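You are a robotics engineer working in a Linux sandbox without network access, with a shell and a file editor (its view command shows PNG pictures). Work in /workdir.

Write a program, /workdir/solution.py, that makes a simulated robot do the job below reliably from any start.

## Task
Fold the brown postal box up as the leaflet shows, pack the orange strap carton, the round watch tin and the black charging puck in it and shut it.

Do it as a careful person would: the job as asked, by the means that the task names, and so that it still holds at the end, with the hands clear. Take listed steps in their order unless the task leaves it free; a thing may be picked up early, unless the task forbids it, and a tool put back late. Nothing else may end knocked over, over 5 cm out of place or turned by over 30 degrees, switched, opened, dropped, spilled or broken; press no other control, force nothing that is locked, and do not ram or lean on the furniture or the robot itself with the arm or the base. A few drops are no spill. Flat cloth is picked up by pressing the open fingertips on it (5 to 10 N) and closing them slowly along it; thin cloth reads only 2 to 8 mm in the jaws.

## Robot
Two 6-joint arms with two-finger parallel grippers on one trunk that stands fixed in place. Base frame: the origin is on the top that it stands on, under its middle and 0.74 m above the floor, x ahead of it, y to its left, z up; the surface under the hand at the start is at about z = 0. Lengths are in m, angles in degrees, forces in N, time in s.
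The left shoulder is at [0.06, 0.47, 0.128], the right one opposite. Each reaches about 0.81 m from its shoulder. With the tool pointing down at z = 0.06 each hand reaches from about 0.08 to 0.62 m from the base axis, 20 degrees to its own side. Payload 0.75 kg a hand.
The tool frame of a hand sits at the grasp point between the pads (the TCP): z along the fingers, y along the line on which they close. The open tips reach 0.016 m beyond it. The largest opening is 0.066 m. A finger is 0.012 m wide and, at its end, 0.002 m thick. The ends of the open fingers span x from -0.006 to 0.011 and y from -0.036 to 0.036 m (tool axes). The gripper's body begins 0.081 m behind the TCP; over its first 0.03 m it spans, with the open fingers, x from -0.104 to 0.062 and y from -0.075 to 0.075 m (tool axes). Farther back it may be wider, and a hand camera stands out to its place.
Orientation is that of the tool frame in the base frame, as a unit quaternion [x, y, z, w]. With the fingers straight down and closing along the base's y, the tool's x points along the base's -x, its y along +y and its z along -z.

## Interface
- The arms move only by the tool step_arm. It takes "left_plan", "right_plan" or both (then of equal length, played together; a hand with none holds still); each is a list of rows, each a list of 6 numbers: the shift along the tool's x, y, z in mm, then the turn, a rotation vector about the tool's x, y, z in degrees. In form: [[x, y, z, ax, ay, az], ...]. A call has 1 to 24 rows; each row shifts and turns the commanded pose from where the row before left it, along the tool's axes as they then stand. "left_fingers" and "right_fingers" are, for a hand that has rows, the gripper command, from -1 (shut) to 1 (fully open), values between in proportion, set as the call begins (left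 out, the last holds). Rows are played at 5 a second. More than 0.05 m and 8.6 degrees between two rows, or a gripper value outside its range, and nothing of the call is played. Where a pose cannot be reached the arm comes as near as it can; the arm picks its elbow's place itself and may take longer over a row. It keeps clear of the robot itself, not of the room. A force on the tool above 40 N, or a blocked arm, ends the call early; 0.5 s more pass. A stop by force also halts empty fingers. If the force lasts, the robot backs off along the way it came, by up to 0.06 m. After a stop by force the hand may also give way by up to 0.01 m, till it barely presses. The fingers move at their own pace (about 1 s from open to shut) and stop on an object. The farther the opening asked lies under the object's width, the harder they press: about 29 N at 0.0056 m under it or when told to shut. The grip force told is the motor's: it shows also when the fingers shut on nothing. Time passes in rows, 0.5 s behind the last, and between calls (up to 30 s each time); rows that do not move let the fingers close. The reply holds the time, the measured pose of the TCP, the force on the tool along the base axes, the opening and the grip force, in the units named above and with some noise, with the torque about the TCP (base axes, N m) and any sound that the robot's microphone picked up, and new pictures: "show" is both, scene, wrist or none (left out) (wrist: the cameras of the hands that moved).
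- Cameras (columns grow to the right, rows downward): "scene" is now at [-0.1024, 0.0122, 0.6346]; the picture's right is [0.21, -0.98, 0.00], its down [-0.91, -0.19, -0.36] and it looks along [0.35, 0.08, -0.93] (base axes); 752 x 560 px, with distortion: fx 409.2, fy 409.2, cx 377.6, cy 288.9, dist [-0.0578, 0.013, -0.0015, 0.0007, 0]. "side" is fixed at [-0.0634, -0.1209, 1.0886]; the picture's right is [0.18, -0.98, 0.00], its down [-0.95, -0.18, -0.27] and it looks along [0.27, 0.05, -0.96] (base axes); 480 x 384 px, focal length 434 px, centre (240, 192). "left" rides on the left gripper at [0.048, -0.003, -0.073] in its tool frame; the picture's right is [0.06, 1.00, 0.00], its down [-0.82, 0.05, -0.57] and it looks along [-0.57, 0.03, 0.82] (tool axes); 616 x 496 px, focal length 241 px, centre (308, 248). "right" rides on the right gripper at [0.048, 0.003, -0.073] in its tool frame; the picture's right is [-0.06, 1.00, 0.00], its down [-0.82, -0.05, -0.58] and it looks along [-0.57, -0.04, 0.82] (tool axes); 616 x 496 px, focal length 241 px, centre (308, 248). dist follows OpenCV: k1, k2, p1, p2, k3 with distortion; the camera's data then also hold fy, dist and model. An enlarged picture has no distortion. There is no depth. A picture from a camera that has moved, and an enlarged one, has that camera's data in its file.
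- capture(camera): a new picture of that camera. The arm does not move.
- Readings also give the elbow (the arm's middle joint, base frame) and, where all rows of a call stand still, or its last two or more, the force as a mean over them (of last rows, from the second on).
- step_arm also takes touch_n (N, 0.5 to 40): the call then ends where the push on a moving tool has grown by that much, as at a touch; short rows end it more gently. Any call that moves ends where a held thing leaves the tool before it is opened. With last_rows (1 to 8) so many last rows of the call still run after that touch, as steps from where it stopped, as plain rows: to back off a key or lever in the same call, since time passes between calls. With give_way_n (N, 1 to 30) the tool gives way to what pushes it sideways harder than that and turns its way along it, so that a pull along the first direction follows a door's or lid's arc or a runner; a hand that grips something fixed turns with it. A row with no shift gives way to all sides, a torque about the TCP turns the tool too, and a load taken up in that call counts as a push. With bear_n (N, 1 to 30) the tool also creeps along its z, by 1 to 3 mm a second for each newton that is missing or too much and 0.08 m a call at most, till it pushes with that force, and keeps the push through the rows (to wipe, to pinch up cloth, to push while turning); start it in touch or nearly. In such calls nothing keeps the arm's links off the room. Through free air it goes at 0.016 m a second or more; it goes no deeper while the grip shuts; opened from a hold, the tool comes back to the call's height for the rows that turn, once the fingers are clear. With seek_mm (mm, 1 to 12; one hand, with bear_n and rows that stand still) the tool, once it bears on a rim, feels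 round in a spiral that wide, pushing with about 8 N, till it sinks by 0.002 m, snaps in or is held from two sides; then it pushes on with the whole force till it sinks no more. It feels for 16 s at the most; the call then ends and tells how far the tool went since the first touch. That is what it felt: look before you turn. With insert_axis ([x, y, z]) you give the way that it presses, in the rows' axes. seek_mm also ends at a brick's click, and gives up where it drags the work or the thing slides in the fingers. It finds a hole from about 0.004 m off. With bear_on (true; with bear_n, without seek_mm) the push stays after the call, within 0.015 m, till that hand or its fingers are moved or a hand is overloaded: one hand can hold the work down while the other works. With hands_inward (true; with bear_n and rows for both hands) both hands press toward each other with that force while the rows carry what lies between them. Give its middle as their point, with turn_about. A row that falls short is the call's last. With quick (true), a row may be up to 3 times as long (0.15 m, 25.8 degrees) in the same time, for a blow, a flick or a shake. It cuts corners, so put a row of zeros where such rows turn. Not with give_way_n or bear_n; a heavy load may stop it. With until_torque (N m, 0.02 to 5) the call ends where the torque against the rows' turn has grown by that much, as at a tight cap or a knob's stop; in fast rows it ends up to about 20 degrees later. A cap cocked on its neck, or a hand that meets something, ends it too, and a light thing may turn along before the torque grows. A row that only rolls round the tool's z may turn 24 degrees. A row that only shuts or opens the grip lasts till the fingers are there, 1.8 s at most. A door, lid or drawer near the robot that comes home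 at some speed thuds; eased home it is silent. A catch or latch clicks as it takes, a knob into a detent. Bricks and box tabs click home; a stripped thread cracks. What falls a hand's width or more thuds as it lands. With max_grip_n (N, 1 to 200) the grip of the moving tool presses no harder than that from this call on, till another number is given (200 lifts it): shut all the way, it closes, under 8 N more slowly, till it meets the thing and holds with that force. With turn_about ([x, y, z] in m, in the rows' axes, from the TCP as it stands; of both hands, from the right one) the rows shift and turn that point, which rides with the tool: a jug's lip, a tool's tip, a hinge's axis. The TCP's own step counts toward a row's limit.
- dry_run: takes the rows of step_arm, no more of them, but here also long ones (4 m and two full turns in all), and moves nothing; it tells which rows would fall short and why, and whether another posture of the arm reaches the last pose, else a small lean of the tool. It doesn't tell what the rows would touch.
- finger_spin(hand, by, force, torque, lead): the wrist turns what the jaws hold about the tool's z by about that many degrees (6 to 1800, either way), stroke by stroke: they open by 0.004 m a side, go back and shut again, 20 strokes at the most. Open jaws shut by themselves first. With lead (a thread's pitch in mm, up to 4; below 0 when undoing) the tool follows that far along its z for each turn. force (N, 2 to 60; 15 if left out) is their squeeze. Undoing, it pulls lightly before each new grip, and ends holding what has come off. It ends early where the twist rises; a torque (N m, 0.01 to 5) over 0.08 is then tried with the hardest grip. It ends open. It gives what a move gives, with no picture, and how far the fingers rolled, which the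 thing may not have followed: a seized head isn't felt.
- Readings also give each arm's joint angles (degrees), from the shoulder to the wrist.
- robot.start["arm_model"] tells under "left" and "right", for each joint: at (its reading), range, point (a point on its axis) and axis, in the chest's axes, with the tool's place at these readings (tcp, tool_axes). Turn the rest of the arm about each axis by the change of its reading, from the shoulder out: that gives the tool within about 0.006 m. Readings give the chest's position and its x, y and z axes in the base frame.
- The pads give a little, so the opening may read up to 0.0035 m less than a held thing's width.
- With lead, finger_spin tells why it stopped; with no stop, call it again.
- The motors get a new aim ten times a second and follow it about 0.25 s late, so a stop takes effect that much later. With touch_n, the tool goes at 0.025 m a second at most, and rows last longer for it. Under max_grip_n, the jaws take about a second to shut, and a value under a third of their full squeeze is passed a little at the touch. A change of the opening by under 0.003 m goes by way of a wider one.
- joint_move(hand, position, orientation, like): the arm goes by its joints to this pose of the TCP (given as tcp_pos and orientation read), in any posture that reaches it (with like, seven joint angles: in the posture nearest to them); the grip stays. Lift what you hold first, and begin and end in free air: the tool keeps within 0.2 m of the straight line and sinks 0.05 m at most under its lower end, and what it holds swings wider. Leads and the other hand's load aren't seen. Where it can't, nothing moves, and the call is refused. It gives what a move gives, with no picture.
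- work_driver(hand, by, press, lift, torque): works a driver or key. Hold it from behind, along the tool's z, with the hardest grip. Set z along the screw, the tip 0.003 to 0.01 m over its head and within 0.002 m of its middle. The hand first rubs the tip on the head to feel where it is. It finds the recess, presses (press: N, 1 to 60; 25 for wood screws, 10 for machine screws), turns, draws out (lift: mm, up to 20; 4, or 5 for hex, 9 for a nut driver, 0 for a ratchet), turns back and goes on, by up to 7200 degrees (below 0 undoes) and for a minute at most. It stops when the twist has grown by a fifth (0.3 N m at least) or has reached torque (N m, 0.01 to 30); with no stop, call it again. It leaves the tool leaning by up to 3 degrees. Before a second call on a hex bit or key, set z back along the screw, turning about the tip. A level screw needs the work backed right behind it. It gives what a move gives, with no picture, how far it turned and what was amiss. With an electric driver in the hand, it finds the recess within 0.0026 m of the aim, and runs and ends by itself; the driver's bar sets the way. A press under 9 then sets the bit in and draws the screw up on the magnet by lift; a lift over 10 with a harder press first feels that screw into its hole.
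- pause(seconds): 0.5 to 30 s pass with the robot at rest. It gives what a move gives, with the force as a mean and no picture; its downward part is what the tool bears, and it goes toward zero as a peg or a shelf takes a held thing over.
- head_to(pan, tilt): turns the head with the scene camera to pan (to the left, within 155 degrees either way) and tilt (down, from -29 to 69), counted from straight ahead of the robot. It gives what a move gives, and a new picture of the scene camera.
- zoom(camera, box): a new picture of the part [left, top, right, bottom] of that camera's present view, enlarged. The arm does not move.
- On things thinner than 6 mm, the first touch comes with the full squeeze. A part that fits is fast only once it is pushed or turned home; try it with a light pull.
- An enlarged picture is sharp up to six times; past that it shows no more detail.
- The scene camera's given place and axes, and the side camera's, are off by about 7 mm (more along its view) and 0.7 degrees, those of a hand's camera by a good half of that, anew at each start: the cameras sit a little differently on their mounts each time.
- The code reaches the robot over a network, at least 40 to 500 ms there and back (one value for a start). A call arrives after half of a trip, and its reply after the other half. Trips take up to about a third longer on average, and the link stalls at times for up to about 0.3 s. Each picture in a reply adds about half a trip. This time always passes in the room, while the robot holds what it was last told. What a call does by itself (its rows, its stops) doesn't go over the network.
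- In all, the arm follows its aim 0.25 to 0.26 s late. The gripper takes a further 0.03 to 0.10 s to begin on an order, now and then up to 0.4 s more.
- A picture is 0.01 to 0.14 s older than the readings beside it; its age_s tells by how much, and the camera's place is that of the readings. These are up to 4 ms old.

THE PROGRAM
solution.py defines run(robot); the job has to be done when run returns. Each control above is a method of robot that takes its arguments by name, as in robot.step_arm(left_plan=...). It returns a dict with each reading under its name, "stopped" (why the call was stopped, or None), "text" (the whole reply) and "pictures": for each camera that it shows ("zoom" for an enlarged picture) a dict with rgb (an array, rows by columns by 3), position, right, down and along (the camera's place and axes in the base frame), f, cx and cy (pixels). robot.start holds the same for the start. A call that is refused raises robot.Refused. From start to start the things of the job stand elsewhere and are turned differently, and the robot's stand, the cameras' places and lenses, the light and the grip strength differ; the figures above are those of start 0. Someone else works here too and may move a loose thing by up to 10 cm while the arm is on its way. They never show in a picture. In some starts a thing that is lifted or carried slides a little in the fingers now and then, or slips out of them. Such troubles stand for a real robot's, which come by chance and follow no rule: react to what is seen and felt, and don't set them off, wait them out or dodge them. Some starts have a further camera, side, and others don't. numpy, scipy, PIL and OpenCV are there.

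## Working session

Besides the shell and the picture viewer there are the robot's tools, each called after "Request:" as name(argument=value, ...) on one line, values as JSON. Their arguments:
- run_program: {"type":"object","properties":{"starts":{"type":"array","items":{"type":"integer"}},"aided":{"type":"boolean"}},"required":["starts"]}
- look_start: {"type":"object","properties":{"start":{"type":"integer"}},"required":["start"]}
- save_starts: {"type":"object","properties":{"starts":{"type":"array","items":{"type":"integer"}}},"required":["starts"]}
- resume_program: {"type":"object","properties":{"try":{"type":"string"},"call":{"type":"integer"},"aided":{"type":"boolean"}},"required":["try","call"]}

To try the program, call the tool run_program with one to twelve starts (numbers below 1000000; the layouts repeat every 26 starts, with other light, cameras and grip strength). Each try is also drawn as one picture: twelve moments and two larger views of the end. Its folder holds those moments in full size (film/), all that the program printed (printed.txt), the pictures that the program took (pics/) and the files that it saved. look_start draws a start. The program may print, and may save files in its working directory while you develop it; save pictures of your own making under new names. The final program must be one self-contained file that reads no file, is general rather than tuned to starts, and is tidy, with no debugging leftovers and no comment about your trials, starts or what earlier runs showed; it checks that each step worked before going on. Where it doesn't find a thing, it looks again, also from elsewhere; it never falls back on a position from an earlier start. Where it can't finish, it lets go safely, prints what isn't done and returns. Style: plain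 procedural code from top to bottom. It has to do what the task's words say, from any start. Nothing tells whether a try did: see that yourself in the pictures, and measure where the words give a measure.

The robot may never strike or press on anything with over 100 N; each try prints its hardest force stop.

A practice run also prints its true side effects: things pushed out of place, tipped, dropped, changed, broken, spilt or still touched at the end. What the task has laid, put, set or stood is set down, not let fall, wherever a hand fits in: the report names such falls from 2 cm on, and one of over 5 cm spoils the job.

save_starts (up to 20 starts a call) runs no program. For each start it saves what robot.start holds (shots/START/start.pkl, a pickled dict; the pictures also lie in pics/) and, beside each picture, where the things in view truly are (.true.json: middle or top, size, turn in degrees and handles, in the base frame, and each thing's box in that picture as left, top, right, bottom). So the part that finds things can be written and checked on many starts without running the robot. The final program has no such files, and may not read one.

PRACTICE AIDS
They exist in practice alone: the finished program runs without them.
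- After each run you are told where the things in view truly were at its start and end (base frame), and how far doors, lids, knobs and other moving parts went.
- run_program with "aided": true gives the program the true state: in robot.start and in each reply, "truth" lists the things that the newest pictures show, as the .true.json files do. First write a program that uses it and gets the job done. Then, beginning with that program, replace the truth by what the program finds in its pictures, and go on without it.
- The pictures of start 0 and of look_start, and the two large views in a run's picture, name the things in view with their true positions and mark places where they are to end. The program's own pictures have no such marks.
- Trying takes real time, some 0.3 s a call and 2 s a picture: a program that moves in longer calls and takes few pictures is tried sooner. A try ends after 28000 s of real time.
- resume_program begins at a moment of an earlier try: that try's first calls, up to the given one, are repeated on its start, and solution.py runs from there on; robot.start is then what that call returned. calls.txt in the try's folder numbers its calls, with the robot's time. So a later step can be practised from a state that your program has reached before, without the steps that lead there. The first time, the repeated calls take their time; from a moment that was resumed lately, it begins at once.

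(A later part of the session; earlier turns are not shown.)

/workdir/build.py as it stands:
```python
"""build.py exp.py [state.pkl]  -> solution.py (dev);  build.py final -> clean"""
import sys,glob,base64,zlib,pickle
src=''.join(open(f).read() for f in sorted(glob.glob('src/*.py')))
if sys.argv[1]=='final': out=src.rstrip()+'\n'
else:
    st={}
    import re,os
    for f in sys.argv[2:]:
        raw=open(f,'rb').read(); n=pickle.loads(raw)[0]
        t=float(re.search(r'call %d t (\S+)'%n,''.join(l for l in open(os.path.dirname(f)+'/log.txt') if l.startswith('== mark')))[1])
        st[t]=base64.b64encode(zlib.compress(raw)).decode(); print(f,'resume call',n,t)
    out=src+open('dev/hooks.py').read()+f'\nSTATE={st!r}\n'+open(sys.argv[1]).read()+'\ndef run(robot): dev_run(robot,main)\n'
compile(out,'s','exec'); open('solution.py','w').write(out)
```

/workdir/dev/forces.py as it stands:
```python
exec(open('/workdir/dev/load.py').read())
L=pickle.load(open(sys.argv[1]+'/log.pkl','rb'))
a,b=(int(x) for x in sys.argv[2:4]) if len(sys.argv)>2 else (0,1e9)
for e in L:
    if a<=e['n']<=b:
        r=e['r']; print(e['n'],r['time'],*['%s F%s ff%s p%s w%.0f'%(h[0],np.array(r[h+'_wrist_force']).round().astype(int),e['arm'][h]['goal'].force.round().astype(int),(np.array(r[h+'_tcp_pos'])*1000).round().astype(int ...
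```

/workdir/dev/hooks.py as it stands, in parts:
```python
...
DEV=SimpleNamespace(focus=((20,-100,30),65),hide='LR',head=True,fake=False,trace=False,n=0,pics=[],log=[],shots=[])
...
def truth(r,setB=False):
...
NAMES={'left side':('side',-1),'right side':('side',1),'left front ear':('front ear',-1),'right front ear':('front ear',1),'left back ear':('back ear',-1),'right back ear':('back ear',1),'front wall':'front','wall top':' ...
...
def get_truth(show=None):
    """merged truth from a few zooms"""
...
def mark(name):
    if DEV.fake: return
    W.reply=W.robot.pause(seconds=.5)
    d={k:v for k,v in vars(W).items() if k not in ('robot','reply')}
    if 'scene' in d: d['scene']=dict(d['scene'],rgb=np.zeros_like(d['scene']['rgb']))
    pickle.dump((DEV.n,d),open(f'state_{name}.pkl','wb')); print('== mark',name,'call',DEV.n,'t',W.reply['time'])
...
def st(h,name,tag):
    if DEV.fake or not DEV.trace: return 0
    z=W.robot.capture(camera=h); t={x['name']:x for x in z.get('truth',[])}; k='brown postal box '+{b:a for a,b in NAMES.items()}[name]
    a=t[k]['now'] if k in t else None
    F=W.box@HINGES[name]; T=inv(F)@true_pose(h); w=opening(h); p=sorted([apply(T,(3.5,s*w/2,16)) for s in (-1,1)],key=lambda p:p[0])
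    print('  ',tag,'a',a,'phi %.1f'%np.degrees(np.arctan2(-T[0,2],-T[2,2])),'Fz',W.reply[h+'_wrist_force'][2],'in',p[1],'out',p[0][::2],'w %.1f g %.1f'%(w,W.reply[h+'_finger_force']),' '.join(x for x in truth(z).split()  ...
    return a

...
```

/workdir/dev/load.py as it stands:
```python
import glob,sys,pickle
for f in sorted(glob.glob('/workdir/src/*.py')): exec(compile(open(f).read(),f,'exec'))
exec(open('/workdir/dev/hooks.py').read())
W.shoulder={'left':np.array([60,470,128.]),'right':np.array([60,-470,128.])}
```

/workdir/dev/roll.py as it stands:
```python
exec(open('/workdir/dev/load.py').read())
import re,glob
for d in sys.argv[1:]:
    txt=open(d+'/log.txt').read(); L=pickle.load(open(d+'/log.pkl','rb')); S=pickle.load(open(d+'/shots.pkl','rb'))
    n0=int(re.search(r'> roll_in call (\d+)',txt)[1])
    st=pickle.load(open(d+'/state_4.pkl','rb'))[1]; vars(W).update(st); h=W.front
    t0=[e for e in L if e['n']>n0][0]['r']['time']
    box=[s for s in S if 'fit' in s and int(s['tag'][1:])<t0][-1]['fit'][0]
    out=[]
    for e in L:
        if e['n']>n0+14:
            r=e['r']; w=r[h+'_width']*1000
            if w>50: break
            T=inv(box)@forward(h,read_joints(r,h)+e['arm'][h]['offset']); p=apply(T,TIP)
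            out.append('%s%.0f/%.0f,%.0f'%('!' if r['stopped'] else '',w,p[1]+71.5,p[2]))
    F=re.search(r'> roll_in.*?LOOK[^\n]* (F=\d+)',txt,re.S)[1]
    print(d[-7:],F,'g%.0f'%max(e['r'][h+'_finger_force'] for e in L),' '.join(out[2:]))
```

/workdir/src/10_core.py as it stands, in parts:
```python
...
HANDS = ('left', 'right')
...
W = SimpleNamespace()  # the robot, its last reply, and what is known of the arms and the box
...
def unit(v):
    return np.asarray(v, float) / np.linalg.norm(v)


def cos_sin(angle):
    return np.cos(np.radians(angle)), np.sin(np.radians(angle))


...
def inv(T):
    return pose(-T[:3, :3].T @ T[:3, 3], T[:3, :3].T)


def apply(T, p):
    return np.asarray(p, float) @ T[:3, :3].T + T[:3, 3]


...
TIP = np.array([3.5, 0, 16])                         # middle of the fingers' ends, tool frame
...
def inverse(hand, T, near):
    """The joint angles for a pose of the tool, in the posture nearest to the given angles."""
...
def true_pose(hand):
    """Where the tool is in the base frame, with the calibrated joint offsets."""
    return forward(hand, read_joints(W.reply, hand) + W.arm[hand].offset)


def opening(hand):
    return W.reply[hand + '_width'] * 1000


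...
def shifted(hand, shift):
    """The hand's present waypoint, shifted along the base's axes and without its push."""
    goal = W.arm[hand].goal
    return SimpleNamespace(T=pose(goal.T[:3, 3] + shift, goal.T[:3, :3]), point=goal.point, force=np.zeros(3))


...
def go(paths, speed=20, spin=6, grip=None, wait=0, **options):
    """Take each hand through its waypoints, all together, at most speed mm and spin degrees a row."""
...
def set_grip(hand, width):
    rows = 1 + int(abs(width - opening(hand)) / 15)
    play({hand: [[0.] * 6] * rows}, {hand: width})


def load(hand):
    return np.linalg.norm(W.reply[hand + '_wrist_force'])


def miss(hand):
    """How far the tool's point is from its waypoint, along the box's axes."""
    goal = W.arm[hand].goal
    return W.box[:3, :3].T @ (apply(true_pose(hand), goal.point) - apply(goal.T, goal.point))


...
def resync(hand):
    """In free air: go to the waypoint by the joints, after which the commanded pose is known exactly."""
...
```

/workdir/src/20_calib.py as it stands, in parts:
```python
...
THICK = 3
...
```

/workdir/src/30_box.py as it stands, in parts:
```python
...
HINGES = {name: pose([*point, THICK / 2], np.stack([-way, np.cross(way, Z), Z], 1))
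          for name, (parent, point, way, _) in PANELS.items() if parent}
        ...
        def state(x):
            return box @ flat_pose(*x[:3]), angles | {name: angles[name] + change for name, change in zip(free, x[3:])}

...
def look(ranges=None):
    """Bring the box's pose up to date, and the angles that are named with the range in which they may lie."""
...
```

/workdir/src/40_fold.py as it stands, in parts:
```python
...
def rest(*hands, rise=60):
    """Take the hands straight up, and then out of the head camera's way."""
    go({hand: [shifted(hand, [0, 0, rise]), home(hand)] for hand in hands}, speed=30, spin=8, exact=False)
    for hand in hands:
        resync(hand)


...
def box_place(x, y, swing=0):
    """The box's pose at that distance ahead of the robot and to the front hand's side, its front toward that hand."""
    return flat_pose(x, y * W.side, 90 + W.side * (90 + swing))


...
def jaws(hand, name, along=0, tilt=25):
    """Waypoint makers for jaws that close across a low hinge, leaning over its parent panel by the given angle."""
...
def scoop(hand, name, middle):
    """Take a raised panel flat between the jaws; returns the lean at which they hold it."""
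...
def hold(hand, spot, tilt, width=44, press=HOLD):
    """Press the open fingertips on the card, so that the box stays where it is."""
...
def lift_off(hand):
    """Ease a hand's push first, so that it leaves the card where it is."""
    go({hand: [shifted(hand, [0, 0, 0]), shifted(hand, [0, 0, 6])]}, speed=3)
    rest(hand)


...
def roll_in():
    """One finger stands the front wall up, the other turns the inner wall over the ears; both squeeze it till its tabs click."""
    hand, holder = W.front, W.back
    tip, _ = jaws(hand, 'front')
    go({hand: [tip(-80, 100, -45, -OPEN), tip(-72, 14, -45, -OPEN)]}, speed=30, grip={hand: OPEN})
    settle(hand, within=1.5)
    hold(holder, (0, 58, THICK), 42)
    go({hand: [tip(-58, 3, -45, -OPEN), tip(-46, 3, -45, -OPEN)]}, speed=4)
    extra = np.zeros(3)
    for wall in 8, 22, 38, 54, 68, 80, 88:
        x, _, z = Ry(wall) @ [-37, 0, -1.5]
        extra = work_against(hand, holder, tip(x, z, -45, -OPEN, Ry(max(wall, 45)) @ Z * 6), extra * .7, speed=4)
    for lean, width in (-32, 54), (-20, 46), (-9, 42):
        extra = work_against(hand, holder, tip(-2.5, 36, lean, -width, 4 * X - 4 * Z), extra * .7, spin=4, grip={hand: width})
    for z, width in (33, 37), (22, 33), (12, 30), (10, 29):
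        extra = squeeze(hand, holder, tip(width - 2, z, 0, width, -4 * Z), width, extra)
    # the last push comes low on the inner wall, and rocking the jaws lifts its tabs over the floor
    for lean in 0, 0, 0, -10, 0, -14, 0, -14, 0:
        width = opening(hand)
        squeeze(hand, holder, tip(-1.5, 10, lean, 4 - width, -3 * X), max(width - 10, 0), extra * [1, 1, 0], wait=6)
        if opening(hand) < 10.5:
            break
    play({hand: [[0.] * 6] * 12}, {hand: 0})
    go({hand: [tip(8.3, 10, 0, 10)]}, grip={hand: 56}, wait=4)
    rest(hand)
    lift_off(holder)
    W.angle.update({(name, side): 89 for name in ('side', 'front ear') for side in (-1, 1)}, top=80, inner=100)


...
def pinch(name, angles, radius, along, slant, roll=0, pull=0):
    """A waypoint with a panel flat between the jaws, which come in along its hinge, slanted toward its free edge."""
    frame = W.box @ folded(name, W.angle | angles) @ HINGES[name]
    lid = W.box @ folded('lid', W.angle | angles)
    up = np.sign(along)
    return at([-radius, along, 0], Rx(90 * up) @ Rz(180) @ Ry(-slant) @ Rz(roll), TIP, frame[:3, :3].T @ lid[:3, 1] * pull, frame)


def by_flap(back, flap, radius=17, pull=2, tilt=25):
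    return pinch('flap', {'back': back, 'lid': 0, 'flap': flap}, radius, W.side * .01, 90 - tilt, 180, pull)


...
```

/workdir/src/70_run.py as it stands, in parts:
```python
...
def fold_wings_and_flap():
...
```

```bash
cd /workdir
for d in runs/065_start* runs/063_start*; do echo -n "$(basename $d | cut -c3-): "; awk '/> curl_top/{f=1} /== mark 5/{f=0} f&&/roll_in call/&&!/STOP/{printf "ROLL@%s ",$NF} f&&/HEARD/{printf "[%s] ",$0} f&&/LOOK/{printf "%s,%s ",$9,$8} END{print ""}' $d/log.txt | sed 's/ *HEARD //g; s/  */ /g'; done | cut -c1-170; python3 dev/roll.py runs/063_start* | cut -c1-170
```

```text
5_start54: T=56,F=14 ROLL@217 ,F=92 [click, click call 254] , 
5_start55: T=56,F=12 ROLL@205 ,F=89 [click, click call 246] , 
5_start64: T=56,F=13 ROLL@213 ,F=89 [click, click call 246] , 
5_start67: T=56,F=12 ROLL@225 ,F=53 ROLL@254 ,F=91 [click, click call 293] , 
5_start68: T=59,F=11 ROLL@227 ,F=91 [click, click call 263] , 
5_start69: T=55,F=13 ROLL@223 ,F=90 [click, click call 255] , 
5_start71: T=55,F=13 ROLL@217 ,F=90 [click, click call 249] , 
5_start72: T=57,F=11 ROLL@224 ,F=91 [click, click call 259] , 
5_start74: T=55,F=16 ROLL@246 ,F=91 [click, click call 281] , 
5_start76: T=56,F=13 ROLL@273 ,F=89 [click, click call 308] , 
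5_start83: T=57,F=12 ROLL@215 ,F=90 [click, click call 251] , 
5_start84: T=55,F=15 ROLL@230 ,F=90 [click, click call 266] , 
3_start52: T=59,F=11 ROLL@246 ,F=90 [click, click call 281] , 
3_start53: T=57,F=12 ROLL@220 ,F=90 [click, click call 256] , 
3_start56: T=59,F=12 ROLL@224 ,F=90 [click, click call 259] , 
3_start57: T=55,F=12 ROLL@214 ,F=89 [click, click call 248] , 
3_start58: T=64,F=7 ROLL@223 ,F=53 ROLL@256 ,F=90 [click, click call 294] , 
3_start59: T=56,F=13 ROLL@219 ,F=90 [click, click call 254] , 
3_start60: T=56,F=11 ROLL@261 [click, click call 286] ,F=90 
3_start61: T=56,F=12 ROLL@209 ,F=90 [click, click call 241] , 
3_start62: T=57,F=12 ROLL@258 ,F=90 [click, click call 289] , 
3_start63: T=54,F=16 ROLL@221 ,F=90 [click, click call 256] , 
3_start65: T=61,F=9 ROLL@219 ,F=91 [click, click call 254] , 
3_start66: T=59,F=13 ROLL@256 ,F=89 [click, click call 292] , 
start52 F=90 g22 30/12,11 30/12,10 23/10,10 16/6,11 9/3,11 9/3,11
start53 F=90 g34 30/13,14 !29/12,11 29/13,14 22/10,14 15/6,16 8/3,14 9/3,14
start56 F=90 g34 30/13,12 29/13,9 22/9,10 14/5,11 8/3,11 8/3,11
start57 F=89 g33 37/13,32 33/14,24 30/13,12 29/13,8 20/8,10 !10/3,9 10/3,11 8/3,12
start58 F=53 g31 !36/13,28 34/16,27 !30/13,27 30/15,21 30/13,12 21/10,14 !14/6,17 12/7,17 8/6,17 8/6,17
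start59 F=90 g28 33/15,24 31/13,13 29/12,8 22/11,9 13/6,10 8/4,9 8/4,10
start60 F=90 g34 !35/12,26 33/15,29 !33/14,18 31/14,14 28/13,13 19/10,16 !10/5,16 10/6,16 8/6,16
start61 F=90 g32 29/13,12 29/11,7 21/9,8 12/5,9 8/4,9 8/4,9
start62 F=90 g29 36/13,18 30/13,12 28/11,10 19/8,10 10/4,11 8/3,12
start63 F=90 g34 33/15,24 31/12,11 29/12,10 22/11,10 16/8,12 8/4,11 8/4,11
start65 F=91 g34 30/13,12 30/14,12 21/10,11 !14/5,12 11/5,13 8/5,13 8/5,14
start66 F=89 g34 33/14,20 30/12,13 30/12,10 21/9,10 !14/4,11 11/5,13 8/4,13 8/4,13
```

```bash
cd /workdir && cat > dev/mkstate.py <<'E'
"""mkstate.py rundir call k : state at any call of a dev run (base state_k) -> st/<run>_<call>/state.pkl"""
exec(open('/workdir/dev/load.py').read())
import os
d,n,k=sys.argv[1],int(sys.argv[2]),sys.argv[3]
L=pickle.load(open(d+'/log.pkl','rb')); S=pickle.load(open(d+'/shots.pkl','rb')); st=pickle.load(open(f'{d}/state_{k}.pkl','rb'))[1]
e=[e for e in L if e['n']==n][0]; t=e['r']['time']
f=[s for s in S if 'fit' in s and int(s['tag'][1:])<=t][-1]['fit']; st['box'],st['angle']=f[0],dict(f[1])
for h,a in e['arm'].items():
    A=st['arm'][h]; A.command,A.q,A.way,A.bias,A.goal=a['cmd'],a['q'],a['way'],a['bias'],a['goal']
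o=f'st/{os.path.basename(d)}_{n}'; os.makedirs(o,exist_ok=True)
pickle.dump((n,st),open(o+'/state.pkl','wb')); open(o+'/log.txt','w').write(f'== mark x call {n} t {t}\n'); print(o,t)
E
python3 dev/forces.py runs/065_start67 244 251 | cut -c1-70; python3 dev/forces.py runs/063_start58 246 252 | cut -c1-70; python3 dev/mkstate.py runs/068_start114 227 4
cat > exp.py <<'E'
def see(tag):
    h=W.front; z=W.robot.capture(camera=h); B,a,t,_=get_truth()
    t2={x['name']:x['now'] for x in z.get('truth',[]) if 'now' in x}
    a.update({v:t2['brown postal box '+k] for k,v in NAMES.items() if 'brown postal box '+k in t2})
    p=apply(inv(W.box)@true_pose(h),TIP)
    print(tag,'tip %.1f,%.1f'%(p[1]+71.5,p[2]),'w %.1f g %.0f'%(opening(h),W.reply[h+'_finger_force']),'F',np.round(W.reply[h+'_wrist_force']),' '.join('%s=%.1f'%(k,a[k]) for k in ('front','top','inner') if k in a))
def main(robot):
    hand,holder=W.front,W.back
    tip,_=jaws(hand,'front')
    see('start')
    for push,g in (8,12),(16,12),(22,12),(26,16),(26,20):
        go({hand:[tip(-1.5,9,0,-9,-push*Z)]},speed=3,grip={hand:0},max_grip_n=g,wait=4)
        see('push %d grip %d'%(push,g))
    go({hand:[shifted(hand,[0,0,0])]},max_grip_n=200,wait=5); see('ease')
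    go({hand: [tip(8.3, 10, 0, 10)]}, grip={hand: 56}, wait=4); see('open')
    rest(hand); see('away')
E
python3 build.py exp.py st/068_start114_227/state.pkl
```

```text
244 518.6 l F[  2 -12  -5] ff[0 2 0] p[201 -41  27] w20 r F[-3  3 20] 
245 520.8 l F[ 1 -8 -7] ff[0 2 0] p[201 -36  28] w11 r F[-3  4 20] ff[
246 523.1 l F[  5 -24  -7] ff[0 2 0] p[201 -35  27] w8 r F[-2  5 16] f
247 526.1 l F[  4 -22  -6] ff[0 2 0] p[201 -35  28] w8 r F[-1  5 17] f
248 528.0 l F[-2  9  0] ff[0 0 0] p[202 -33  28] w56 r F[-2  3 17] ff[
249 532.4 l F[-1 -1 -5] ff[0 0 0] p[231 399 246] w56 r F[-2  4 18] ff[
251 535.9 l F[-1 -2  2] ff[0 0 0] p[231 398 246] w56 r F[ 1 -1 -5] ff[
246 530.7 l F[ 1 -1  1] ff[  0   1 -23] p[189 161  22] w44 r F[0 5 2] 
247 534.2 l F[ 2 -4 15] ff[  0   1 -23] p[188 162  21] w44 r F[-2 -2  
248 536.5 l F[ 1 -6 14] ff[  0   1 -23] p[188 162  21] w44 r F[ 3 18 -
249 539.6 l F[ 0 -7 15] ff[  0   1 -23] p[188 162  21] w44 r F[ 2 16 -
250 541.5 l F[ 1 -5 13] ff[  0   1 -23] p[188 162  21] w44 r F[-3 -6  
251 546.0 l F[ 1 -4 16] ff[  0   1 -23] p[188 162  21] w44 r F[-1  2 -
st/068_start114_227 520.8
st/068_start114_227/state.pkl resume call 227 520.8
```

Request:
resume_program(try="068_start114", call=227, aided=true)

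```text
start 114: the program ran to its end; ended at 573 s after 81 calls; force stops 0; side effects: post box is still touched; picture: runs/069_start114/film.png
truly, at the start (base frame, m): brown postal box middle [0.17, -0.081, 0.002], turned 174.0 degrees; orange strap carton middle [0.146, 0.276, 0.013], turned -53.0 degrees; brown postal box inside top [0.17, -0.082, 0.003], turned 174.0 degrees; round watch tin middle [0.209, 0.318, 0.014], turned -56.0 degrees; black charging puck middle [0.086, 0.235, 0.013], turned -56.0 degrees; brown postal box left lid wing middle [0.251, -0.279, 0.002], turned to 0.0 degrees (shut 90.0, open 0.0); brown postal box lid flap middle [0.143, -0.352, 0.002], turned to 0.0 degrees (shut 90.0, open 0.0); brown postal box left back ear middle [0.27, -0.186, 0.002], turned to 0.0 degrees (shut 90.0, open 0.0); brown postal box lid middle [0.152, -0.266, 0.002], turned to 0.0 degrees (shut 90.0, open 0.0); goods tray middle [0.146, 0.276, 0.006], turned -56.0 degrees; postal box leaflet middle [0.408, -0.066, 0.133], turned -90.0 degrees; brown postal box back wall middle [0.161, -0.176, 0.002], turned to -0.0 degrees (shut 90.0, open 0.0); brown postal box left side middle [0.28, -0.092, 0.002], turned to 0.0 degrees (shut 90.0, open 0.0); brown postal box right lid wing middle [0.052, -0.259, 0.002], turned to 0.0 degrees (shut 90.0, open 0.0)
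truly, at the end (base frame, m): brown postal box middle [0.186, -0.108, 0.001], turned 176.0 degrees; orange strap carton middle [0.146, 0.276, 0.013], turned -53.0 degrees; brown postal box inside top [0.186, -0.109, 0.003], turned 176.0 degrees; round watch tin middle [0.209, 0.318, 0.014], turned -56.0 degrees; black charging puck middle [0.086, 0.235, 0.013], turned -56.0 degrees; brown postal box back wall middle [0.179, -0.203, 0.001], turned to 0.2 degrees (shut 90.0, open 0.0); brown postal box right back ear middle [0.092, -0.197, 0.025], turned to -0.9 degrees (shut 90.0, open 0.0); brown postal box left back ear middle [0.267, -0.209, 0.025], turned to -0.8 degrees (shut 90.0, open 0.0); brown postal box right side middle [0.099, -0.102, 0.026], turned to 88.7 degrees (shut 90.0, open 0.0); brown postal box left side middle [0.273, -0.114, 0.026], turned to 88.7 degrees (shut 90.0, open 0.0); brown postal box lid middle [0.173, -0.293, 0.002], turned to -0.1 degrees (shut 90.0, open 0.0); brown postal box inner wall middle [0.19, -0.043, 0.027], turned to 98.9 degrees (shut 90.0, open 0.0); brown postal box wall top middle [0.191, -0.039, 0.05], turned to 80.1 degrees (shut 90.0, open 0.0); brown postal box front wall middle [0.191, -0.036, 0.026], turned to 89.5 degrees (shut 90.0, open 0.0); brown postal box right front ear middle [0.133, -0.035, 0.026], turned to 89.6 degrees (shut 90.0, open 0.0); brown postal box left front ear middle [0.248, -0.043, 0.026], turned to 89.6 degrees (shut 90.0, open 0.0)
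truly, parts that move: brown postal box left lid wing turns from 90 (shut) to 0 (open) degrees: 0 at the start, 0 to 0.4 on the way, 0.4 at the end; brown postal box lid flap turns from 90 (shut) to 0 (open) degrees: 0 at the start, 0 to 0 on the way, 0 at the end; brown postal box left back ear turns from 90 (shut) to 0 (open) degrees: 0 at the start, -6.7 to 0.1 on the way, -0.8 at the end; brown postal box lid turns from 90 (shut) to 0 (open) degrees: 0 at the start, -0.2 to 0.4 on the way, -0.1 at the end; brown postal box back wall turns from 90 (shut) to 0 (open) degrees: -0 at the start, -1 to 0.4 on the way, 0.2 at the end; brown postal box left side turns from 90 (shut) to 0 (open) degrees: 0 at the start, 0 to 139.1 on the way, 88.7 at the end; brown postal box right lid wing turns from 90 (shut) to 0 (open) degrees: 0 at the start, 0 to 0.3 on the way, 0.3 at the end; brown postal box right back ear turns from 90 (shut) to 0 (open) degrees: 0 at the start, -5.5 to 0.2 on the way, -0.9 at the end
away tip -433.9,226.3 w 56.3 g 0 F [-2.  2. -2.] front=89.5 top=80.1 inner=98.9
```

```bash
cd /workdir && cat $(ls -d runs/069*)/log.txt | cut -c1-200
```

```text
start tip 7.0,17.7 w 8.5 g 16 F [  4. -18.   0.] front=89.9 top=70.2 inner=109.9
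push 8 grip 12 tip 6.9,17.5 w 8.5 g 16 F [  2. -10.   8.] front=89.9 top=70.3 inner=109.7
push 16 grip 12 tip 7.1,17.4 w 8.7 g 17 F [-0. -0. 10.] front=89.9 top=71.0 inner=109.1
push 22 grip 12 tip 7.1,17.1 w 8.7 g 16 F [ 1.  0. 15.] front=89.8 top=73.9 inner=106.3
push 26 grip 16 tip 7.2,16.5 w 8.7 g 17 F [ 3. -8. 20.] front=89.6 top=79.0 inner=101.4
push 26 grip 20 tip 7.1,16.3 w 8.7 g 20 F [ 0. -3. 20.] front=89.6 top=80.3 inner=100.2
ease tip 6.7,16.6 w 8.3 g 33 F [-1.  2. -0.] front=89.6 top=80.4 inner=100.1
open tip 6.3,20.7 w 56.3 g 0 F [-2.  6. -2.] front=89.5 top=80.1 inner=98.9
away tip -433.9,226.3 w 56.3 g 0 F [-2.  2. -2.] front=89.5 top=80.1 inner=98.9
```

```bash
cd /workdir && python3 - <<'E'
p='src/40_fold.py'; s=open(p).read()
old="""    play({hand: [[0.] * 6] * 12}, {hand: 0})
    go({hand: [tip(8.3, 10, 0, 10)]}, grip={hand: 56}, wait=4)
"""
new="""    play({hand: [[0.] * 6] * 12}, {hand: 0})
    # with a lighter grip the jaws slide down the wall, and drag the tabs into their slots
    go({hand: [tip(-1.5, 3 + miss(hand)[2], 0, -9, -25 * Z)]}, speed=3, max_grip_n=16, wait=6)
    go({hand: [tip(-1.5, 10, 0, -9)]}, speed=3, max_grip_n=200)
    go({hand: [tip(8.3, 10, 0, 10)]}, grip={hand: 56}, wait=4)
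"""
assert s.count(old)==1; open(p,'w').write(s.replace(old,new))
E
cat > exp.py <<'E'
_play=play
def play(rows,grip=None,exact=True,**o):
    try: _play(rows,grip,exact,**o)
    finally:
        t=W.reply['text']
        if 'reach' in t or W.reply['stopped']: print('     TEXT',DEV.n,[l[:330] for l in t.split('\n') if 'reach' in l or 'stop' in l][:2])
def see(tag,h):
    z=W.robot.capture(camera=h); print(tag,'miss',miss(h),'F',np.round(W.reply[h+'_wrist_force']),'w %.0f'%opening(h),' '.join(x for x in truth(z).split() if x[:2] not in ('L=','R=','Lf','Rf','F=','T=','I=')))
def main(robot):
    DEV.n=290
    for h in HANDS: resync(h)
    W.box=box_place(162,14)
    W.angle.update({(n,s):a for n,a in (('side',89),('front ear',89),('back ear',86)) for s in (-1,1)},front=89.5,top=90,inner=90,flap=30)
    look({'flap':(0,70)}); mark('flap')
    hand, tilt = W.back, -15
    scoop(hand, 'flap', jaws(hand, 'flap', 0, tilt)[1]); see('scooped',hand)
    hold(W.front, (-30 * W.side, 4, THICK), 23)
    for bs in (0,7,14),(21,28,35),(42,49,56),(63,70),(77,84),(91,):
        go({hand: [by_flap(back, max(0, 70 - .85 * back), tilt=tilt) for back in bs]}, speed=12, wait=20*(bs==(91,))); see('B%d'%bs[-1],hand)
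    go({hand: [by_flap(back, -3, tilt=tilt) for back in (84, 76, 68, 60)]}, speed=12); see('back',hand)
    set_grip(hand, 40)
    go({hand: [by_flap(60, -3, 80, 0, tilt)]})
    rest(hand)
    lift_off(W.front)
    look({'back': (0, 60), 'lid': (-5, 25), 'flap': (-5, 40)}); mark('7')
    fold_wings_and_flap()
E
python3 build.py exp.py runs/068_start114/state_4.pkl
```

```text
runs/068_start114/state_4.pkl resume call 183 425.9
```

Request:
resume_program(try="067_start114", call=290, aided=true)

```text
start 114: the program ran to its end; ended at 984 s after 169 calls; force stops 0; side effects: none; picture: runs/070_start114/film.png
truly, at the start (base frame, m): brown postal box middle [0.17, -0.081, 0.002], turned 174.0 degrees; orange strap carton middle [0.146, 0.276, 0.013], turned -53.0 degrees; brown postal box inside top [0.17, -0.082, 0.003], turned 174.0 degrees; round watch tin middle [0.209, 0.318, 0.014], turned -56.0 degrees; black charging puck middle [0.086, 0.235, 0.013], turned -56.0 degrees; brown postal box left lid wing middle [0.251, -0.279, 0.002], turned to 0.0 degrees (shut 90.0, open 0.0); brown postal box lid flap middle [0.143, -0.352, 0.002], turned to 0.0 degrees (shut 90.0, open 0.0); brown postal box left back ear middle [0.27, -0.186, 0.002], turned to 0.0 degrees (shut 90.0, open 0.0); brown postal box lid middle [0.152, -0.266, 0.002], turned to 0.0 degrees (shut 90.0, open 0.0); goods tray middle [0.146, 0.276, 0.006], turned -56.0 degrees; postal box leaflet middle [0.408, -0.066, 0.133], turned -90.0 degrees; brown postal box back wall middle [0.161, -0.176, 0.002], turned to -0.0 degrees (shut 90.0, open 0.0); brown postal box left side middle [0.28, -0.092, 0.002], turned to 0.0 degrees (shut 90.0, open 0.0); brown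 postal box right lid wing middle [0.052, -0.259, 0.002], turned to 0.0 degrees (shut 90.0, open 0.0)
truly, at the end (base frame, m): brown postal box middle [0.268, -0.1, 0.002], turned -159.0 degrees; orange strap carton middle [0.146, 0.276, 0.013], turned -53.0 degrees; brown postal box inside top [0.269, -0.102, 0.003], turned -159.0 degrees; round watch tin middle [0.209, 0.318, 0.014], turned -56.0 degrees; black charging puck middle [0.086, 0.235, 0.013], turned -56.0 degrees; brown postal box right lid wing middle [0.237, -0.292, 0.07], turned to 29.6 degrees (shut 90.0, open 0.0); brown postal box lid flap middle [0.356, -0.33, 0.099], turned to -16.5 degrees (shut 90.0, open 0.0); brown postal box lid middle [0.329, -0.259, 0.061], turned to -1.1 degrees (shut 90.0, open 0.0); goods tray middle [0.146, 0.276, 0.006], turned -56.0 degrees; brown postal box left lid wing middle [0.403, -0.223, 0.078], turned to 91.0 degrees (shut 90.0, open 0.0); brown postal box right back ear middle [0.237, -0.188, 0.026], turned to 85.4 degrees (shut 90.0, open 0.0); brown postal box back wall middle [0.301, -0.187, 0.014], turned to 31.7 degrees (shut 90.0, open 0.0); brown postal box right side middle [0.187, -0.132, 0.026], turned to 89.4 degrees (shut 90.0, open 0.0); brown postal box left back ear middle [0.349, -0.145, 0.026], turned to 85.2 degrees (shut 90.0, open 0.0); brown postal box right front ear middle [0.19, -0.057, 0.026], turned to 89.6 degrees (shut 90.0, open 0.0); brown postal box wall top middle [0.243, -0.037, 0.05], turned to 81.3 degrees (shut 90.0, open 0.0)
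truly, parts that move: brown postal box left lid wing turns from 90 (shut) to 0 (open) degrees: 0 at the start, -0.2 to 153 on the way, 91 at the end; brown postal box lid flap turns from 90 (shut) to 0 (open) degrees: 0 at the start, -46 to 64.3 on the way, -16.5 at the end; brown postal box left back ear turns from 90 (shut) to 0 (open) degrees: 0 at the start, -6.4 to 146.8 on the way, 85.2 at the end; brown postal box lid turns from 90 (shut) to 0 (open) degrees: 0 at the start, -5.3 to 12.7 on the way, -1.1 at the end; brown postal box back wall turns from 90 (shut) to 0 (open) degrees: -0 at the start, -0.8 to 78.5 on the way, 31.7 at the end; brown postal box left side turns from 90 (shut) to 0 (open) degrees: 0 at the start, 0 to 138.9 on the way, 88.8 at the end; brown postal box right lid wing turns from 90 (shut) to 0 (open) degrees: 0 at the start, -0.1 to 75.8 on the way, 29.6 at the end; brown postal box right back ear turns from 90 (shut) to 0 (open) degrees: 0 at the start, -5.4 to 147.2 on the way, 85.4 at the end
   # end dbox 0,-0,-0 R=89 Rf=90 Lb=85 Rb=85 T=81 B=32 lid=-1 flap=-16 Lw=91 Rw=30
```

```bash
cd /workdir && cat $(ls -d runs/070*)/log.txt | cut -c1-420; cp bak/solution_final_1.py solution.py
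```

```text
LOOK t677 163,19,179 mv -1,-5,-1 sh 0.80 flap=28 | err 0,-0,-0.0 | true T=81 I=98 flap=28 
== mark flap call 301 t 682.5
scooped miss [-1.6 -2.1  5.3] F [-4. -9. 22.] w 3 dbox -13,-6,-2 Lb=86 Rb=86 flap=62
B14 miss [-2.  -3.7  1.1] F [ 1.  6. -8.] w 2 dbox -13,-6,-2 Lb=86 Rb=86 B=8 lid=5 flap=55
B35 miss [-3.3 -1.2 -1.1] F [-2. -2. -6.] w 2 dbox -13,-6,-2 Lb=86 Rb=86 B=25 lid=9 flap=40
B56 miss [-4.7  3.4 -0.8] F [-1. -8. -5.] w 2 dbox -13,-6,-2 Lb=86 Rb=86 B=44 lid=10 flap=25
B70 miss [-6.3  2.4  3. ] F [ -1. -10.  -2.] w 2 dbox -13,-6,-2 Lb=87 Rb=87 B=58 lid=11 flap=12
B84 miss [-8.1  1.5  5.8] F [ -0. -10.  -0.] w 2 dbox -13,-6,-2 Lb=88 Rb=88 B=72 lid=12
B91 miss [-9.1  1.8  6.8] F [ 1. -7.  3.] w 2 dbox -13,-6,-2 Lb=89 Rb=89 B=78 lid=13
back miss [-4.4 -0.5  3.6] F [6. 4. 4.] w 2 dbox -12,-6,-3 Lb=87 Rb=87 B=56 lid=4 flap=-2
LOOK t735 176,25,177 mv -13,-6,-2 sh 0.73 B=34 flap=12 | err -1,0,-0.3 | true T=81 I=98 B=35 lid=-0 flap=11 
== mark 7 call 337 t 743.3
> carry_box 9 call 337
LOOK t761 154,12,181 mv -1,2,1 sh 0.73  | err -1,-0,0.2 | true T=81 I=98 
> twist_wing -1 160 call 356
LOOK t824 154,12,181 mv 0,-1,0 sh 0.77 B=30 flap=-12 Lw=89 | err -0,0,0.5 | true T=81 I=98 B=31 flap=-17 Lw=91 
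> twist_wing 1 160 call 385
   REACH call 389 the arm can: row 16 (row 16: the arm can't take that pose from this posture; short by 0.004 m and 2.0 degrees) go:233 < twist_wing:1088 < g:1648
     TEXT 389 ["right hand out of reach, approached as far as the arm can: row 16 (row 16: the arm can't take that pose from this posture; short by 0.004 m and 2.0 degrees)"]
Letting go to try again: the arm was out of reach
> let_go call 389
   STOP call 392 t 855.9 stopped in row 5 (right hand): the arm was blocked; the commanded pose is now the measured go:233 < rest:749 < let_go:765
     TEXT 392 ['stops so far: 1', 'stopped in row 5 (right hand): the arm was blocked; the commanded pose is now the measured one']
   REACH call 395 r as the arm can: row 15 (row 15: joint 4 at its end (1 is at the shoulder); short by 0.006 m and 4.0 degrees) go:233 < rest:749 < let_go:765
     TEXT 395 ['right hand out of reach, approached as far as the arm can: row 15 (row 15: joint 4 at its end (1 is at the shoulder); short by 0.006 m and 4.0 degrees)', 'stops so far: 1']
LOOK t869 157,10,183 mv -3,3,2 sh 0.77 B=34 flap=-12 Rw=35 | err -1,-0,0.4 | true T=81 I=98 B=36 flap=-17 Rw=36 
> twist_wing 1 163 call 407
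LOOK t940 156,11,183 mv 0,-1,-0 sh 0.80 B=25 flap=-15 Rw=34 | err -1,1,0.3 | true T=81 I=98 B=27 flap=-17 Rw=35 
> twist_wing 1 166 call 440
   REACH call 444 far as the arm can: row 9 (row 9: joint 4 at its end (1 is at the shoulder); short by 0.007 m and 5.0 degrees) go:233 < twist_wing:1088 < g:1648
     TEXT 444 ['right hand out of reach, approached as far as the arm can: row 9 (row 9: joint 4 at its end (1 is at the shoulder); short by 0.007 m and 5.0 degrees)', 'stops so far: 1']
Letting go to try again: the arm was out of reach
> let_go call 444
   REACH call 446 s the arm can: row 3 (row 3: the arm can't take that pose from this posture; short by 0.014 m and 5.0 degrees) go:233 < let_go:764 < g:1648
     TEXT 446 ["right hand out of reach, approached as far as the arm can: row 3 (row 3: the arm can't take that pose from this posture; short by 0.014 m and 5.0 degrees)", 'stops so far: 1']
   REACH call 447 s the arm can: row 1 (row 1: the arm can't take that pose from this posture; short by 0.027 m and 0.0 degrees) go:233 < rest:749 < let_go:765
     TEXT 447 ["right hand out of reach, approached as far as the arm can: row 1 (row 1: the arm can't take that pose from this posture; short by 0.027 m and 0.0 degrees)", 'stops so far: 1']
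LOOK t974 270,-98,203 mv -108,114,20 sh 0.78 B=30 flap=-17 Rw=31 | err -0,0,0.2 | true T=81 B=32 flap=-16 Rw=30 
EXC Failed("the panel ('wing', 1) stays at 31 degrees") bring:1387 < fold_wings_and_flap:1464
   # end dbox 0,-0,-0 R=89 Rf=90 Lb=85 Rb=85 T=81 B=32 lid=-1 flap=-16 Lw=91 Rw=30
```

```bash
cd /workdir
python3 - <<'E'
exec(open('/workdir/dev/load.py').read())
import re
st=pickle.load(open(sorted(glob.glob('shots/*/start.pkl'))[0],'rb')); print(st['arm_model']['right']['range'])
L=pickle.load(open('runs/070_start114/log.pkl','rb'))
print('offset',L[0]['arm']['right']['offset'])
for e in L:
    if 386<=e['n']<=392 or 441<=e['n']<=447 or 408<=e['n']<=421: print(e['n'],e['r']['right_joint angles'],'want',e['arm']['right']['q'])
for d in sorted(glob.glob('runs/065_start*')):
    txt=open(d+'/log.txt').read(); L=pickle.load(open(d+'/log.pkl','rb')); n=[int(x) for x in re.findall(r'> twist_wing \S+ \d+ call (\d+)',txt)][1]
    h=pickle.load(open(d+'/state_7.pkl','rb'))[1]['back']
    Q=np.array([e['r'][h+'_joint angles'] for e in L if n<e['n']<n+15]); print(d[-2:],'off',L[-1]['arm'][h]['offset'],'min',Q.min(0)[[0,1,3,4,5,6]].round(),'max',Q.max(0)[[0,1,3,4,5,6]].round())
E
```

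```text
[[-175.0, 175.0], [-104.0, 70.0], [0.0, 0.0], [2.0, 178.0], [-175.0, 175.0], [-105.0, 126.0], [-175.0, 175.0]]
offset [ 1.7 -0.   0.1 -0.3 -3.6  2.5]
386 [127.4, -39.3, 0.0, 169.9, -90.2, 43.1, 22.0] want [127.  -39.6 170.1 -90.2  42.9  21.6]
387 [112.6, -21.7, 0.0, 167.3, -124.1, 38.0, 50.1] want [ 112.4  -21.3  167.5 -125.3   38.3   51.4]
388 [112.7, -21.2, 0.0, 167.3, -124.9, 38.6, 51.3] want [ 112.4  -21.3  167.5 -125.3   38.3   51.4]
389 [86.7, -30.9, 0.0, 158.3, -88.3, 2.7, 71.1] want [  85.6  -30.8  158.1 -117.7    1.9  103.3]
390 [86.7, -32.0, 0.0, 157.0, -98.5, 2.1, 81.9] want [  86.7  -31.1  158.2 -113.7    2.7   96.7]
391 [85.2, -41.1, 0.0, 155.6, -169.3, -7.8, 153.3] want [  86.6  -41.   156.1 -175.5   -8.8  158.5]
392 [83.4, -47.7, 0.0, 144.6, -165.7, -27.1, 159.1] want [  21.2  -32.5  116.2 -179.7  -92.7  155.3]
408 [102.3, -46.4, 0.0, 159.1, -41.1, 19.6, -11.0] want [102.1 -46.4 159.3 139.1 -19.5 168.8]
409 [101.8, -46.4, 0.0, 159.2, -39.6, 20.3, -11.3] want [102.1 -46.4 159.3 139.1 -19.5 168.8]
410 [101.7, -46.6, 0.0, 159.4, -38.5, 19.9, -12.4] want [102.1 -46.4 159.3 139.1 -19.5 168.8]
411 [102.0, -46.5, 0.0, 159.3, -38.4, 20.2, -12.5] want [102.1 -46.4 159.3 139.1 -19.5 168.8]
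412 [102.3, -46.3, 0.0, 159.2, -39.5, 20.1, -11.4] want [102.1 -46.4 159.3 139.1 -19.5 168.8]
413 [97.4, -31.1, 0.0, 158.9, -78.8, 8.1, 26.5] want [  97.1  -31.2  158.6  102.3   -7.8 -155.6]
414 [97.0, -30.8, 0.0, 158.8, -77.7, 7.6, 25.2] want [  97.1  -31.2  158.6  102.3   -7.8 -155.6]
415 [81.3, -30.6, 0.0, 153.5, 33.2, 15.0, -50.6] want [ 80.7 -30.8 153.3  32.4  15.6 -51.1]
416 [92.3, -31.8, 0.0, 156.6, -42.7, 11.3, 2.4] want [ 92.2 -31.5 156.4 -44.9  11.9   3.3]
417 [92.4, -31.8, 0.0, 156.7, -42.1, 11.4, 1.8] want [ 92.2 -31.5 156.4 -44.9  11.9   3.3]
418 [107.1, -19.7, 0.0, 140.5, -40.0, 48.6, 10.6] want [106.9 -19.5 140.2 -40.3  49.1   9.2]
419 [107.2, -19.6, 0.0, 140.2, -39.1, 48.8, 9.7] want [106.9 -19.5 140.2 -40.3  49.1   9.2]
420 [43.6, -4.5, 0.0, 140.0, 62.4, 67.8, -32.4] want [ 43.4  -4.7 139.9  62.1  68.1 -32.7]
421 [43.5, -4.5, 0.0, 140.1, 62.4, 67.8, -32.4] want [ 43.4  -4.7 139.9  62.1  68.1 -32.7]
441 [111.9, -49.1, 0.0, 172.3, -92.1, 28.3, 44.9] want [110.8 -48.8 172.5 -93.8  27.3  46. ]
442 [100.7, -26.0, 0.0, 169.7, -146.3, 31.6, 96.1] want [ 100.3  -26.   169.7 -146.6   31.2   95.9]
443 [99.8, -26.1, 0.0, 169.5, -146.7, 30.5, 96.1] want [ 100.3  -26.   169.7 -146.6   31.2   95.9]
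444 [86.2, -31.2, 0.0, 165.3, -175.0, 10.6, 146.6] want [ 77.6 -30.7 164.9 -42.3 -11.3  21.8]
445 [87.0, -31.5, 0.0, 165.1, -174.8, 9.0, 146.7] want [  86.4  -31.5  165.2 -173.6   10.2  145.4]
446 [86.4, -36.4, 0.0, 164.7, -161.3, 2.9, 132.5] want [ 86.6 -44.4 163.3  -5.4  11.8 -22.8]
447 [86.0, -37.2, 0.0, 164.5, -157.9, 1.7, 128.6] want [ 21.2 -32.5 116.2   0.3  99.8 -24.7]
54 off [-1.6 -0.   0.1  4.9  1.2  0.2] min [  50.  -41.  135. -123.    4.  -33.] max [127.  -6. 167.  58.  59.  47.]
55 off [-1.  -0.3  0.1  2.7  0.1  2.6] min [  50.  -41.  126. -114.    8.  -34.] max [126.  -7. 166.  60.  63.  37.]
64 off [-0.4 -0.1  0.3  2.5 -1.7  0.7] min [  50.  -37.  127. -114.    9.  -33.] max [130.  -8. 165.  62.  63.  48.]
67 off [-0.4  0.5 -0.2 -0.6  2.7  1.1] min [  49.  -42.  128. -115.    3.  -35.] max [126.  -7. 167.  64.  59.  45.]
68 off [ 1.2 -0.1  0.3 -4.  -1.8  1.4] min [  47.  -38.  130. -114.    5.  -38.] max [128.  -7. 167.  70.  62.  59.]
69 off [-0.1 -0.6  0.4  1.6 -1.9  3.4] min [  49.  -37.  137. -117.    6.  -40.] max [131.  -7. 167.  65.  61.  54.]
71 off [ 0.3  0.4  0.  -2.   0.2 -2.4] min [  48.  -41.  135. -111.    6.  -30.] max [128.  -8. 166.  65.  60.  46.]
72 off [-0.1 -0.3  0.2  1.9 -1.8 -1.6] min [  50.  -38.  126. -112.   10.  -30.] max [128.  -8. 164.  61.  64.  44.]
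74 off [-0.7  0.1 -0.1  1.5  0.5  0.8] min [  49.  -39.  129. -118.    4.  -36.] max [130.  -7. 167.  64.  60.  55.]
76 off [-0.  -0.4  0.5  1.8  1.1  0.9] min [  49.  -39.  128. -116.    5.  -35.] max [128.  -7. 166.  63.  60.  50.]
83 off [-0.4 -0.9  0.8  3.4 -0.4 -0.9] min [  48.  -36.  131. -122.    4.  -38.] max [133.  -6. 168.  65.  60.  68.]
84 off [-0.3  0.   0.1 -0.1 -0.   0.2] min [  49.  -39.  129. -117.    5.  -34.] max [126.  -6. 166.  64.  61.  54.]
```

```bash
cd /workdir
cat dev/dry.py | head -60; cat > dev/sing.py <<'E'
exec(open('/workdir/dev/load.py').read())
W.side=1; W.front,W.back='left','right'
def path(side,B,slant,x,y,swing,top=80):
    W.box=box_place(x,y,swing); W.angle={n:0 for n in HINGES}; W.angle['back']=B; name=('wing',side)
    def astride(a,slant,off=0):
        c,s=cos_sin(slant); return pinch(name,{name:a},32+(off-10)*s,-side*(22+(off-10)*c),slant,180)
    Q=[]
    for a in np.linspace(0,top,41):
        q=inverse('right',astride(a,slant).T,Q[-1] if Q else np.array([110,-20,165,-110,40,40.])); Q.append(q)
    return np.array(Q)
def margin(Q):
    P=Q[:,4:5]*np.stack(cos_sin(Q[:,3]),1); i=np.linalg.norm(P,axis=1).argmin(); j=min(i,len(P)-2); d=unit(P[j+1]-P[j])
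    return np.sign(P[i,0]*d[1]-P[i,1]*d[0])*np.linalg.norm(P[i])
if __name__=='__main__':
  for slant,x,y,sw in [(8,153,14,0),(0,153,14,0),(-8,153,14,0),(16,153,14,0),(24,153,14,0),(8,165,14,0),(8,153,30,0),(8,153,0,0),(8,153,14,5),(8,153,14,-5),(8,153,14,-10)]:
    o=[path(1,B,slant,x,y,sw) for B in (26,30,34,38)]
    print(slant,x,y,sw,'margin',np.round([margin(Q) for Q in o],1),'elbow max',o[1][:,2].max().round(),'q4',o[1][[0,-1],3].round(),'far',np.round([abs(path(-1,B,slant,x,y,sw)[:,4]).min() for B in (30,38)]))
E
python3 dev/sing.py
```

```text
"""python3 dev/dry.py state.pkl : run exp.py's main with a fake robot; report limits and clearances per source line"""
exec(open('/workdir/dev/load.py').read())
import inspect
from scipy.spatial import cKDTree
DEV.fake=True
n,d=pickle.load(open(sys.argv[1],'rb')); vars(W).update(d)
for h in HANDS: W.arm[h].bias[:]=0
def boxpts(x,y,z,g=8):
    ax=[np.linspace(a,b,max(2,int((b-a)/g)+1)) for a,b in (x,y,z)]; P=np.stack(np.meshgrid(*ax,indexing='ij'),-1); m=np.ones(P.shape[:3],bool); m[1:-1,1:-1,1:-1]=False; return P[m]
FIX=np.vstack([boxpts((-35,35),(-55,55),(-111,-78)),boxpts((-35,35),(-42,42),(-200,-111)),boxpts((35,62),(-18,18),(-95,-65)),boxpts((-104,-61),(-21,21),(-125,-85)),boxpts((-61,-35),(-15,15),(-125,-100))])
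def fingers(w):
    return np.vstack([boxpts((-1.6-.17*d,8.7+.17*d),sorted((s*w/2,s*(w/2+min(42,2+.62*d)))),(16-d,16-d+.01),5) for d in np.arange(0,95,5) for s in (-1,1)])
WID={h:66 for h in HANDS}; LOG={}
def cloud(h):
    a=W.arm[h]; T,p,_=chain(h,a.q+a.offset); f=apply(T,fingers(WID[h])); b=apply(T,FIX)
    return f,b,p
def panel_pts():
    out=[]
    for k,(_,_,_,o) in PANELS.items():
        o=np.array(o); g=np.stack(np.meshgrid(np.arange(o[:,0].min(),o[:,0].max()+1,6),np.arange(o[:,1].min(),o[:,1].max()+1,6)),-1).reshape(-1,2)
        g=np.array([p for p in g if cv2.pointPolygonTest(o.astype(np.float32),tuple(map(float,p)),True)>-1]); 
        out.append((k,np.c_[g,np.full(len(g),1.5)]))
    return out
PP=panel_pts()
_nr=next_row; CNT=[0]
def next_row(h,goal):
    q0=W.arm[h].q.copy(); r=_nr(h,goal); a=W.arm[h]; CNT[0]+=1
    fr=[f for f in inspect.stack(0)[1:12] if f.function not in ('go','<dictcomp>','<listcomp>','settle','<module>')]
    key=(h,' < '.join('%s:%d'%(f.function,f.lineno) for f in fr[:3]))
    f,b,p=cloud(h); o=[x for x in HANDS if x!=h][0]; f2,b2,p2=cloud(o); al=np.vstack([f,b])
    lo=np.array([-175,-104,2,-175,-105,-175]);hi=np.array([175,70,178,175,126,175])
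    card=np.vstack([apply(W.box@folded(k,W.angle),g) for k,g in PP])
    v=dict(lim=np.minimum(a.q-lo,hi-a.q).min(),sing=abs(a.q[4]),jump=-abs(a.q-q0).max()/r[1],ik=-np.linalg.norm(forward(h,a.q+a.offset)[:3,3]-goal.T[:3,3]),table=b[:,2].min(),
      hands=cKDTree(np.vstack([f2,b2])).query(al[::2])[0].min(),leaf=((312+al[:,2]*.577-al[:,0])*.866)[abs(al[:,1])<330].min(initial=999),
      post=(np.hypot(al[:,0]+al[:,2]*.16,al[:,1])-35).min(),trunk=np.linalg.norm(al+goal.force*[2.5,2.5,1]-[0,0,57],axis=1).min()-65,tray=(al[:,2]-24)[al[:,1]>150].min(initial=999),card=cKDTree(card).query(b)[0].min(),base=min((np.hypot(*(al[al[:,2]<150][:,:2]-W.shoulder[x][:2]).T)-75).min(initial=999) for x in HANDS))
    L=LOG.setdefault(key,dict(v))
    for k in v: L[k]=min(L[k],v[k])
    L['q']=a.q.copy()
    return r
class Fake:
    class Refused(Exception): pass
    t=0
    def rep(s):
        r={'stopped':None,'time':round(s.t,1),'text':''}
        for h in HANDS:
            q=W.arm[h].q; T=forward(h,q); sg=-1 if h=='left' else 1
            r.update({h+'_tcp_pos':T[:3,3]/1000,h+'_orientation':Rotation.from_matrix(T[:3,:3]).as_quat(),h+'_joint angles':[sg*q[0],q[1],0,q[2],sg*q[3],q[4],sg*q[5]],h+'_width':WID[h]/1000,h+'_wrist_force':np.zeros(3),h+'_finger_force':0})
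        return r
    def step_arm(s,**k): s.t+=.8+.2*len(k.get('left_plan') or k['right_plan']); return s.rep()
    def joint_move(s,**k): s.t+=.8; return s.rep()
    def pause(s,seconds): s.t+=seconds; return s.rep()
_go=go
def go(paths,*a,grip=None,**k):
    for h,w in (grip or {}).items():
        if w>WID[h] or not k.get('max_grip_n',200)<100: WID[h]=w
        else: WID[h]=w+22
    return _go(paths,*a,grip=grip,**k)
W.robot=Fake(); W.reply=W.robot.rep()
exec(compile(open(sys.argv[2] if len(sys.argv)>2 else '/workdir/exp.py').read(),'exp','exec'))
try: main(W.robot)
8 153 14 0 margin [-9.3  1.3  8.1 15.3] elbow max 167.0 q4 [-123.  -92.] far [42. 39.]
0 153 14 0 margin [-25.4 -14.4  -5.1   3. ] elbow max 169.0 q4 [-155.  172.] far [46. 39.]
-8 153 14 0 margin [41.8 27.5 16.8 10.2] elbow max 169.0 q4 [-22. -12.] far [44. 33.]
16 153 14 0 margin [ 6.  12.9 19.9 26.5] elbow max 163.0 q4 [-106.  -18.] far [41. 43.]
24 153 14 0 margin [17.3 24.1 30.6 36.9] elbow max 159.0 q4 [-94. -14.] far [43. 49.]
8 165 14 0 margin [-9.6 -0.7  7.4 14.5] elbow max 168.0 q4 [-129.  -88.] far [43. 40.]
8 153 30 0 margin [-11.   -2.1   6.8  14.3] elbow max 164.0 q4 [-127. -140.] far [40. 37.]
8 153 0 0 margin [-7.2  2.2  9.6 16.6] elbow max 169.0 q4 [-118.  -37.] far [44. 41.]
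8 153 14 5 margin [-12.3  -3.3   4.4  10.5] elbow max 170.0 q4 [-150.  -96.] far [47. 44.]
8 153 14 -5 margin [-18.7  14.2  14.7  18.7] elbow max 161.0 q4 [-108.  -90.] far [36. 33.]
8 153 14 -10 margin [-29.  -24.8  23.5  24.9] elbow max 155.0 q4 [-99. -86.] far [28. 27.]
```

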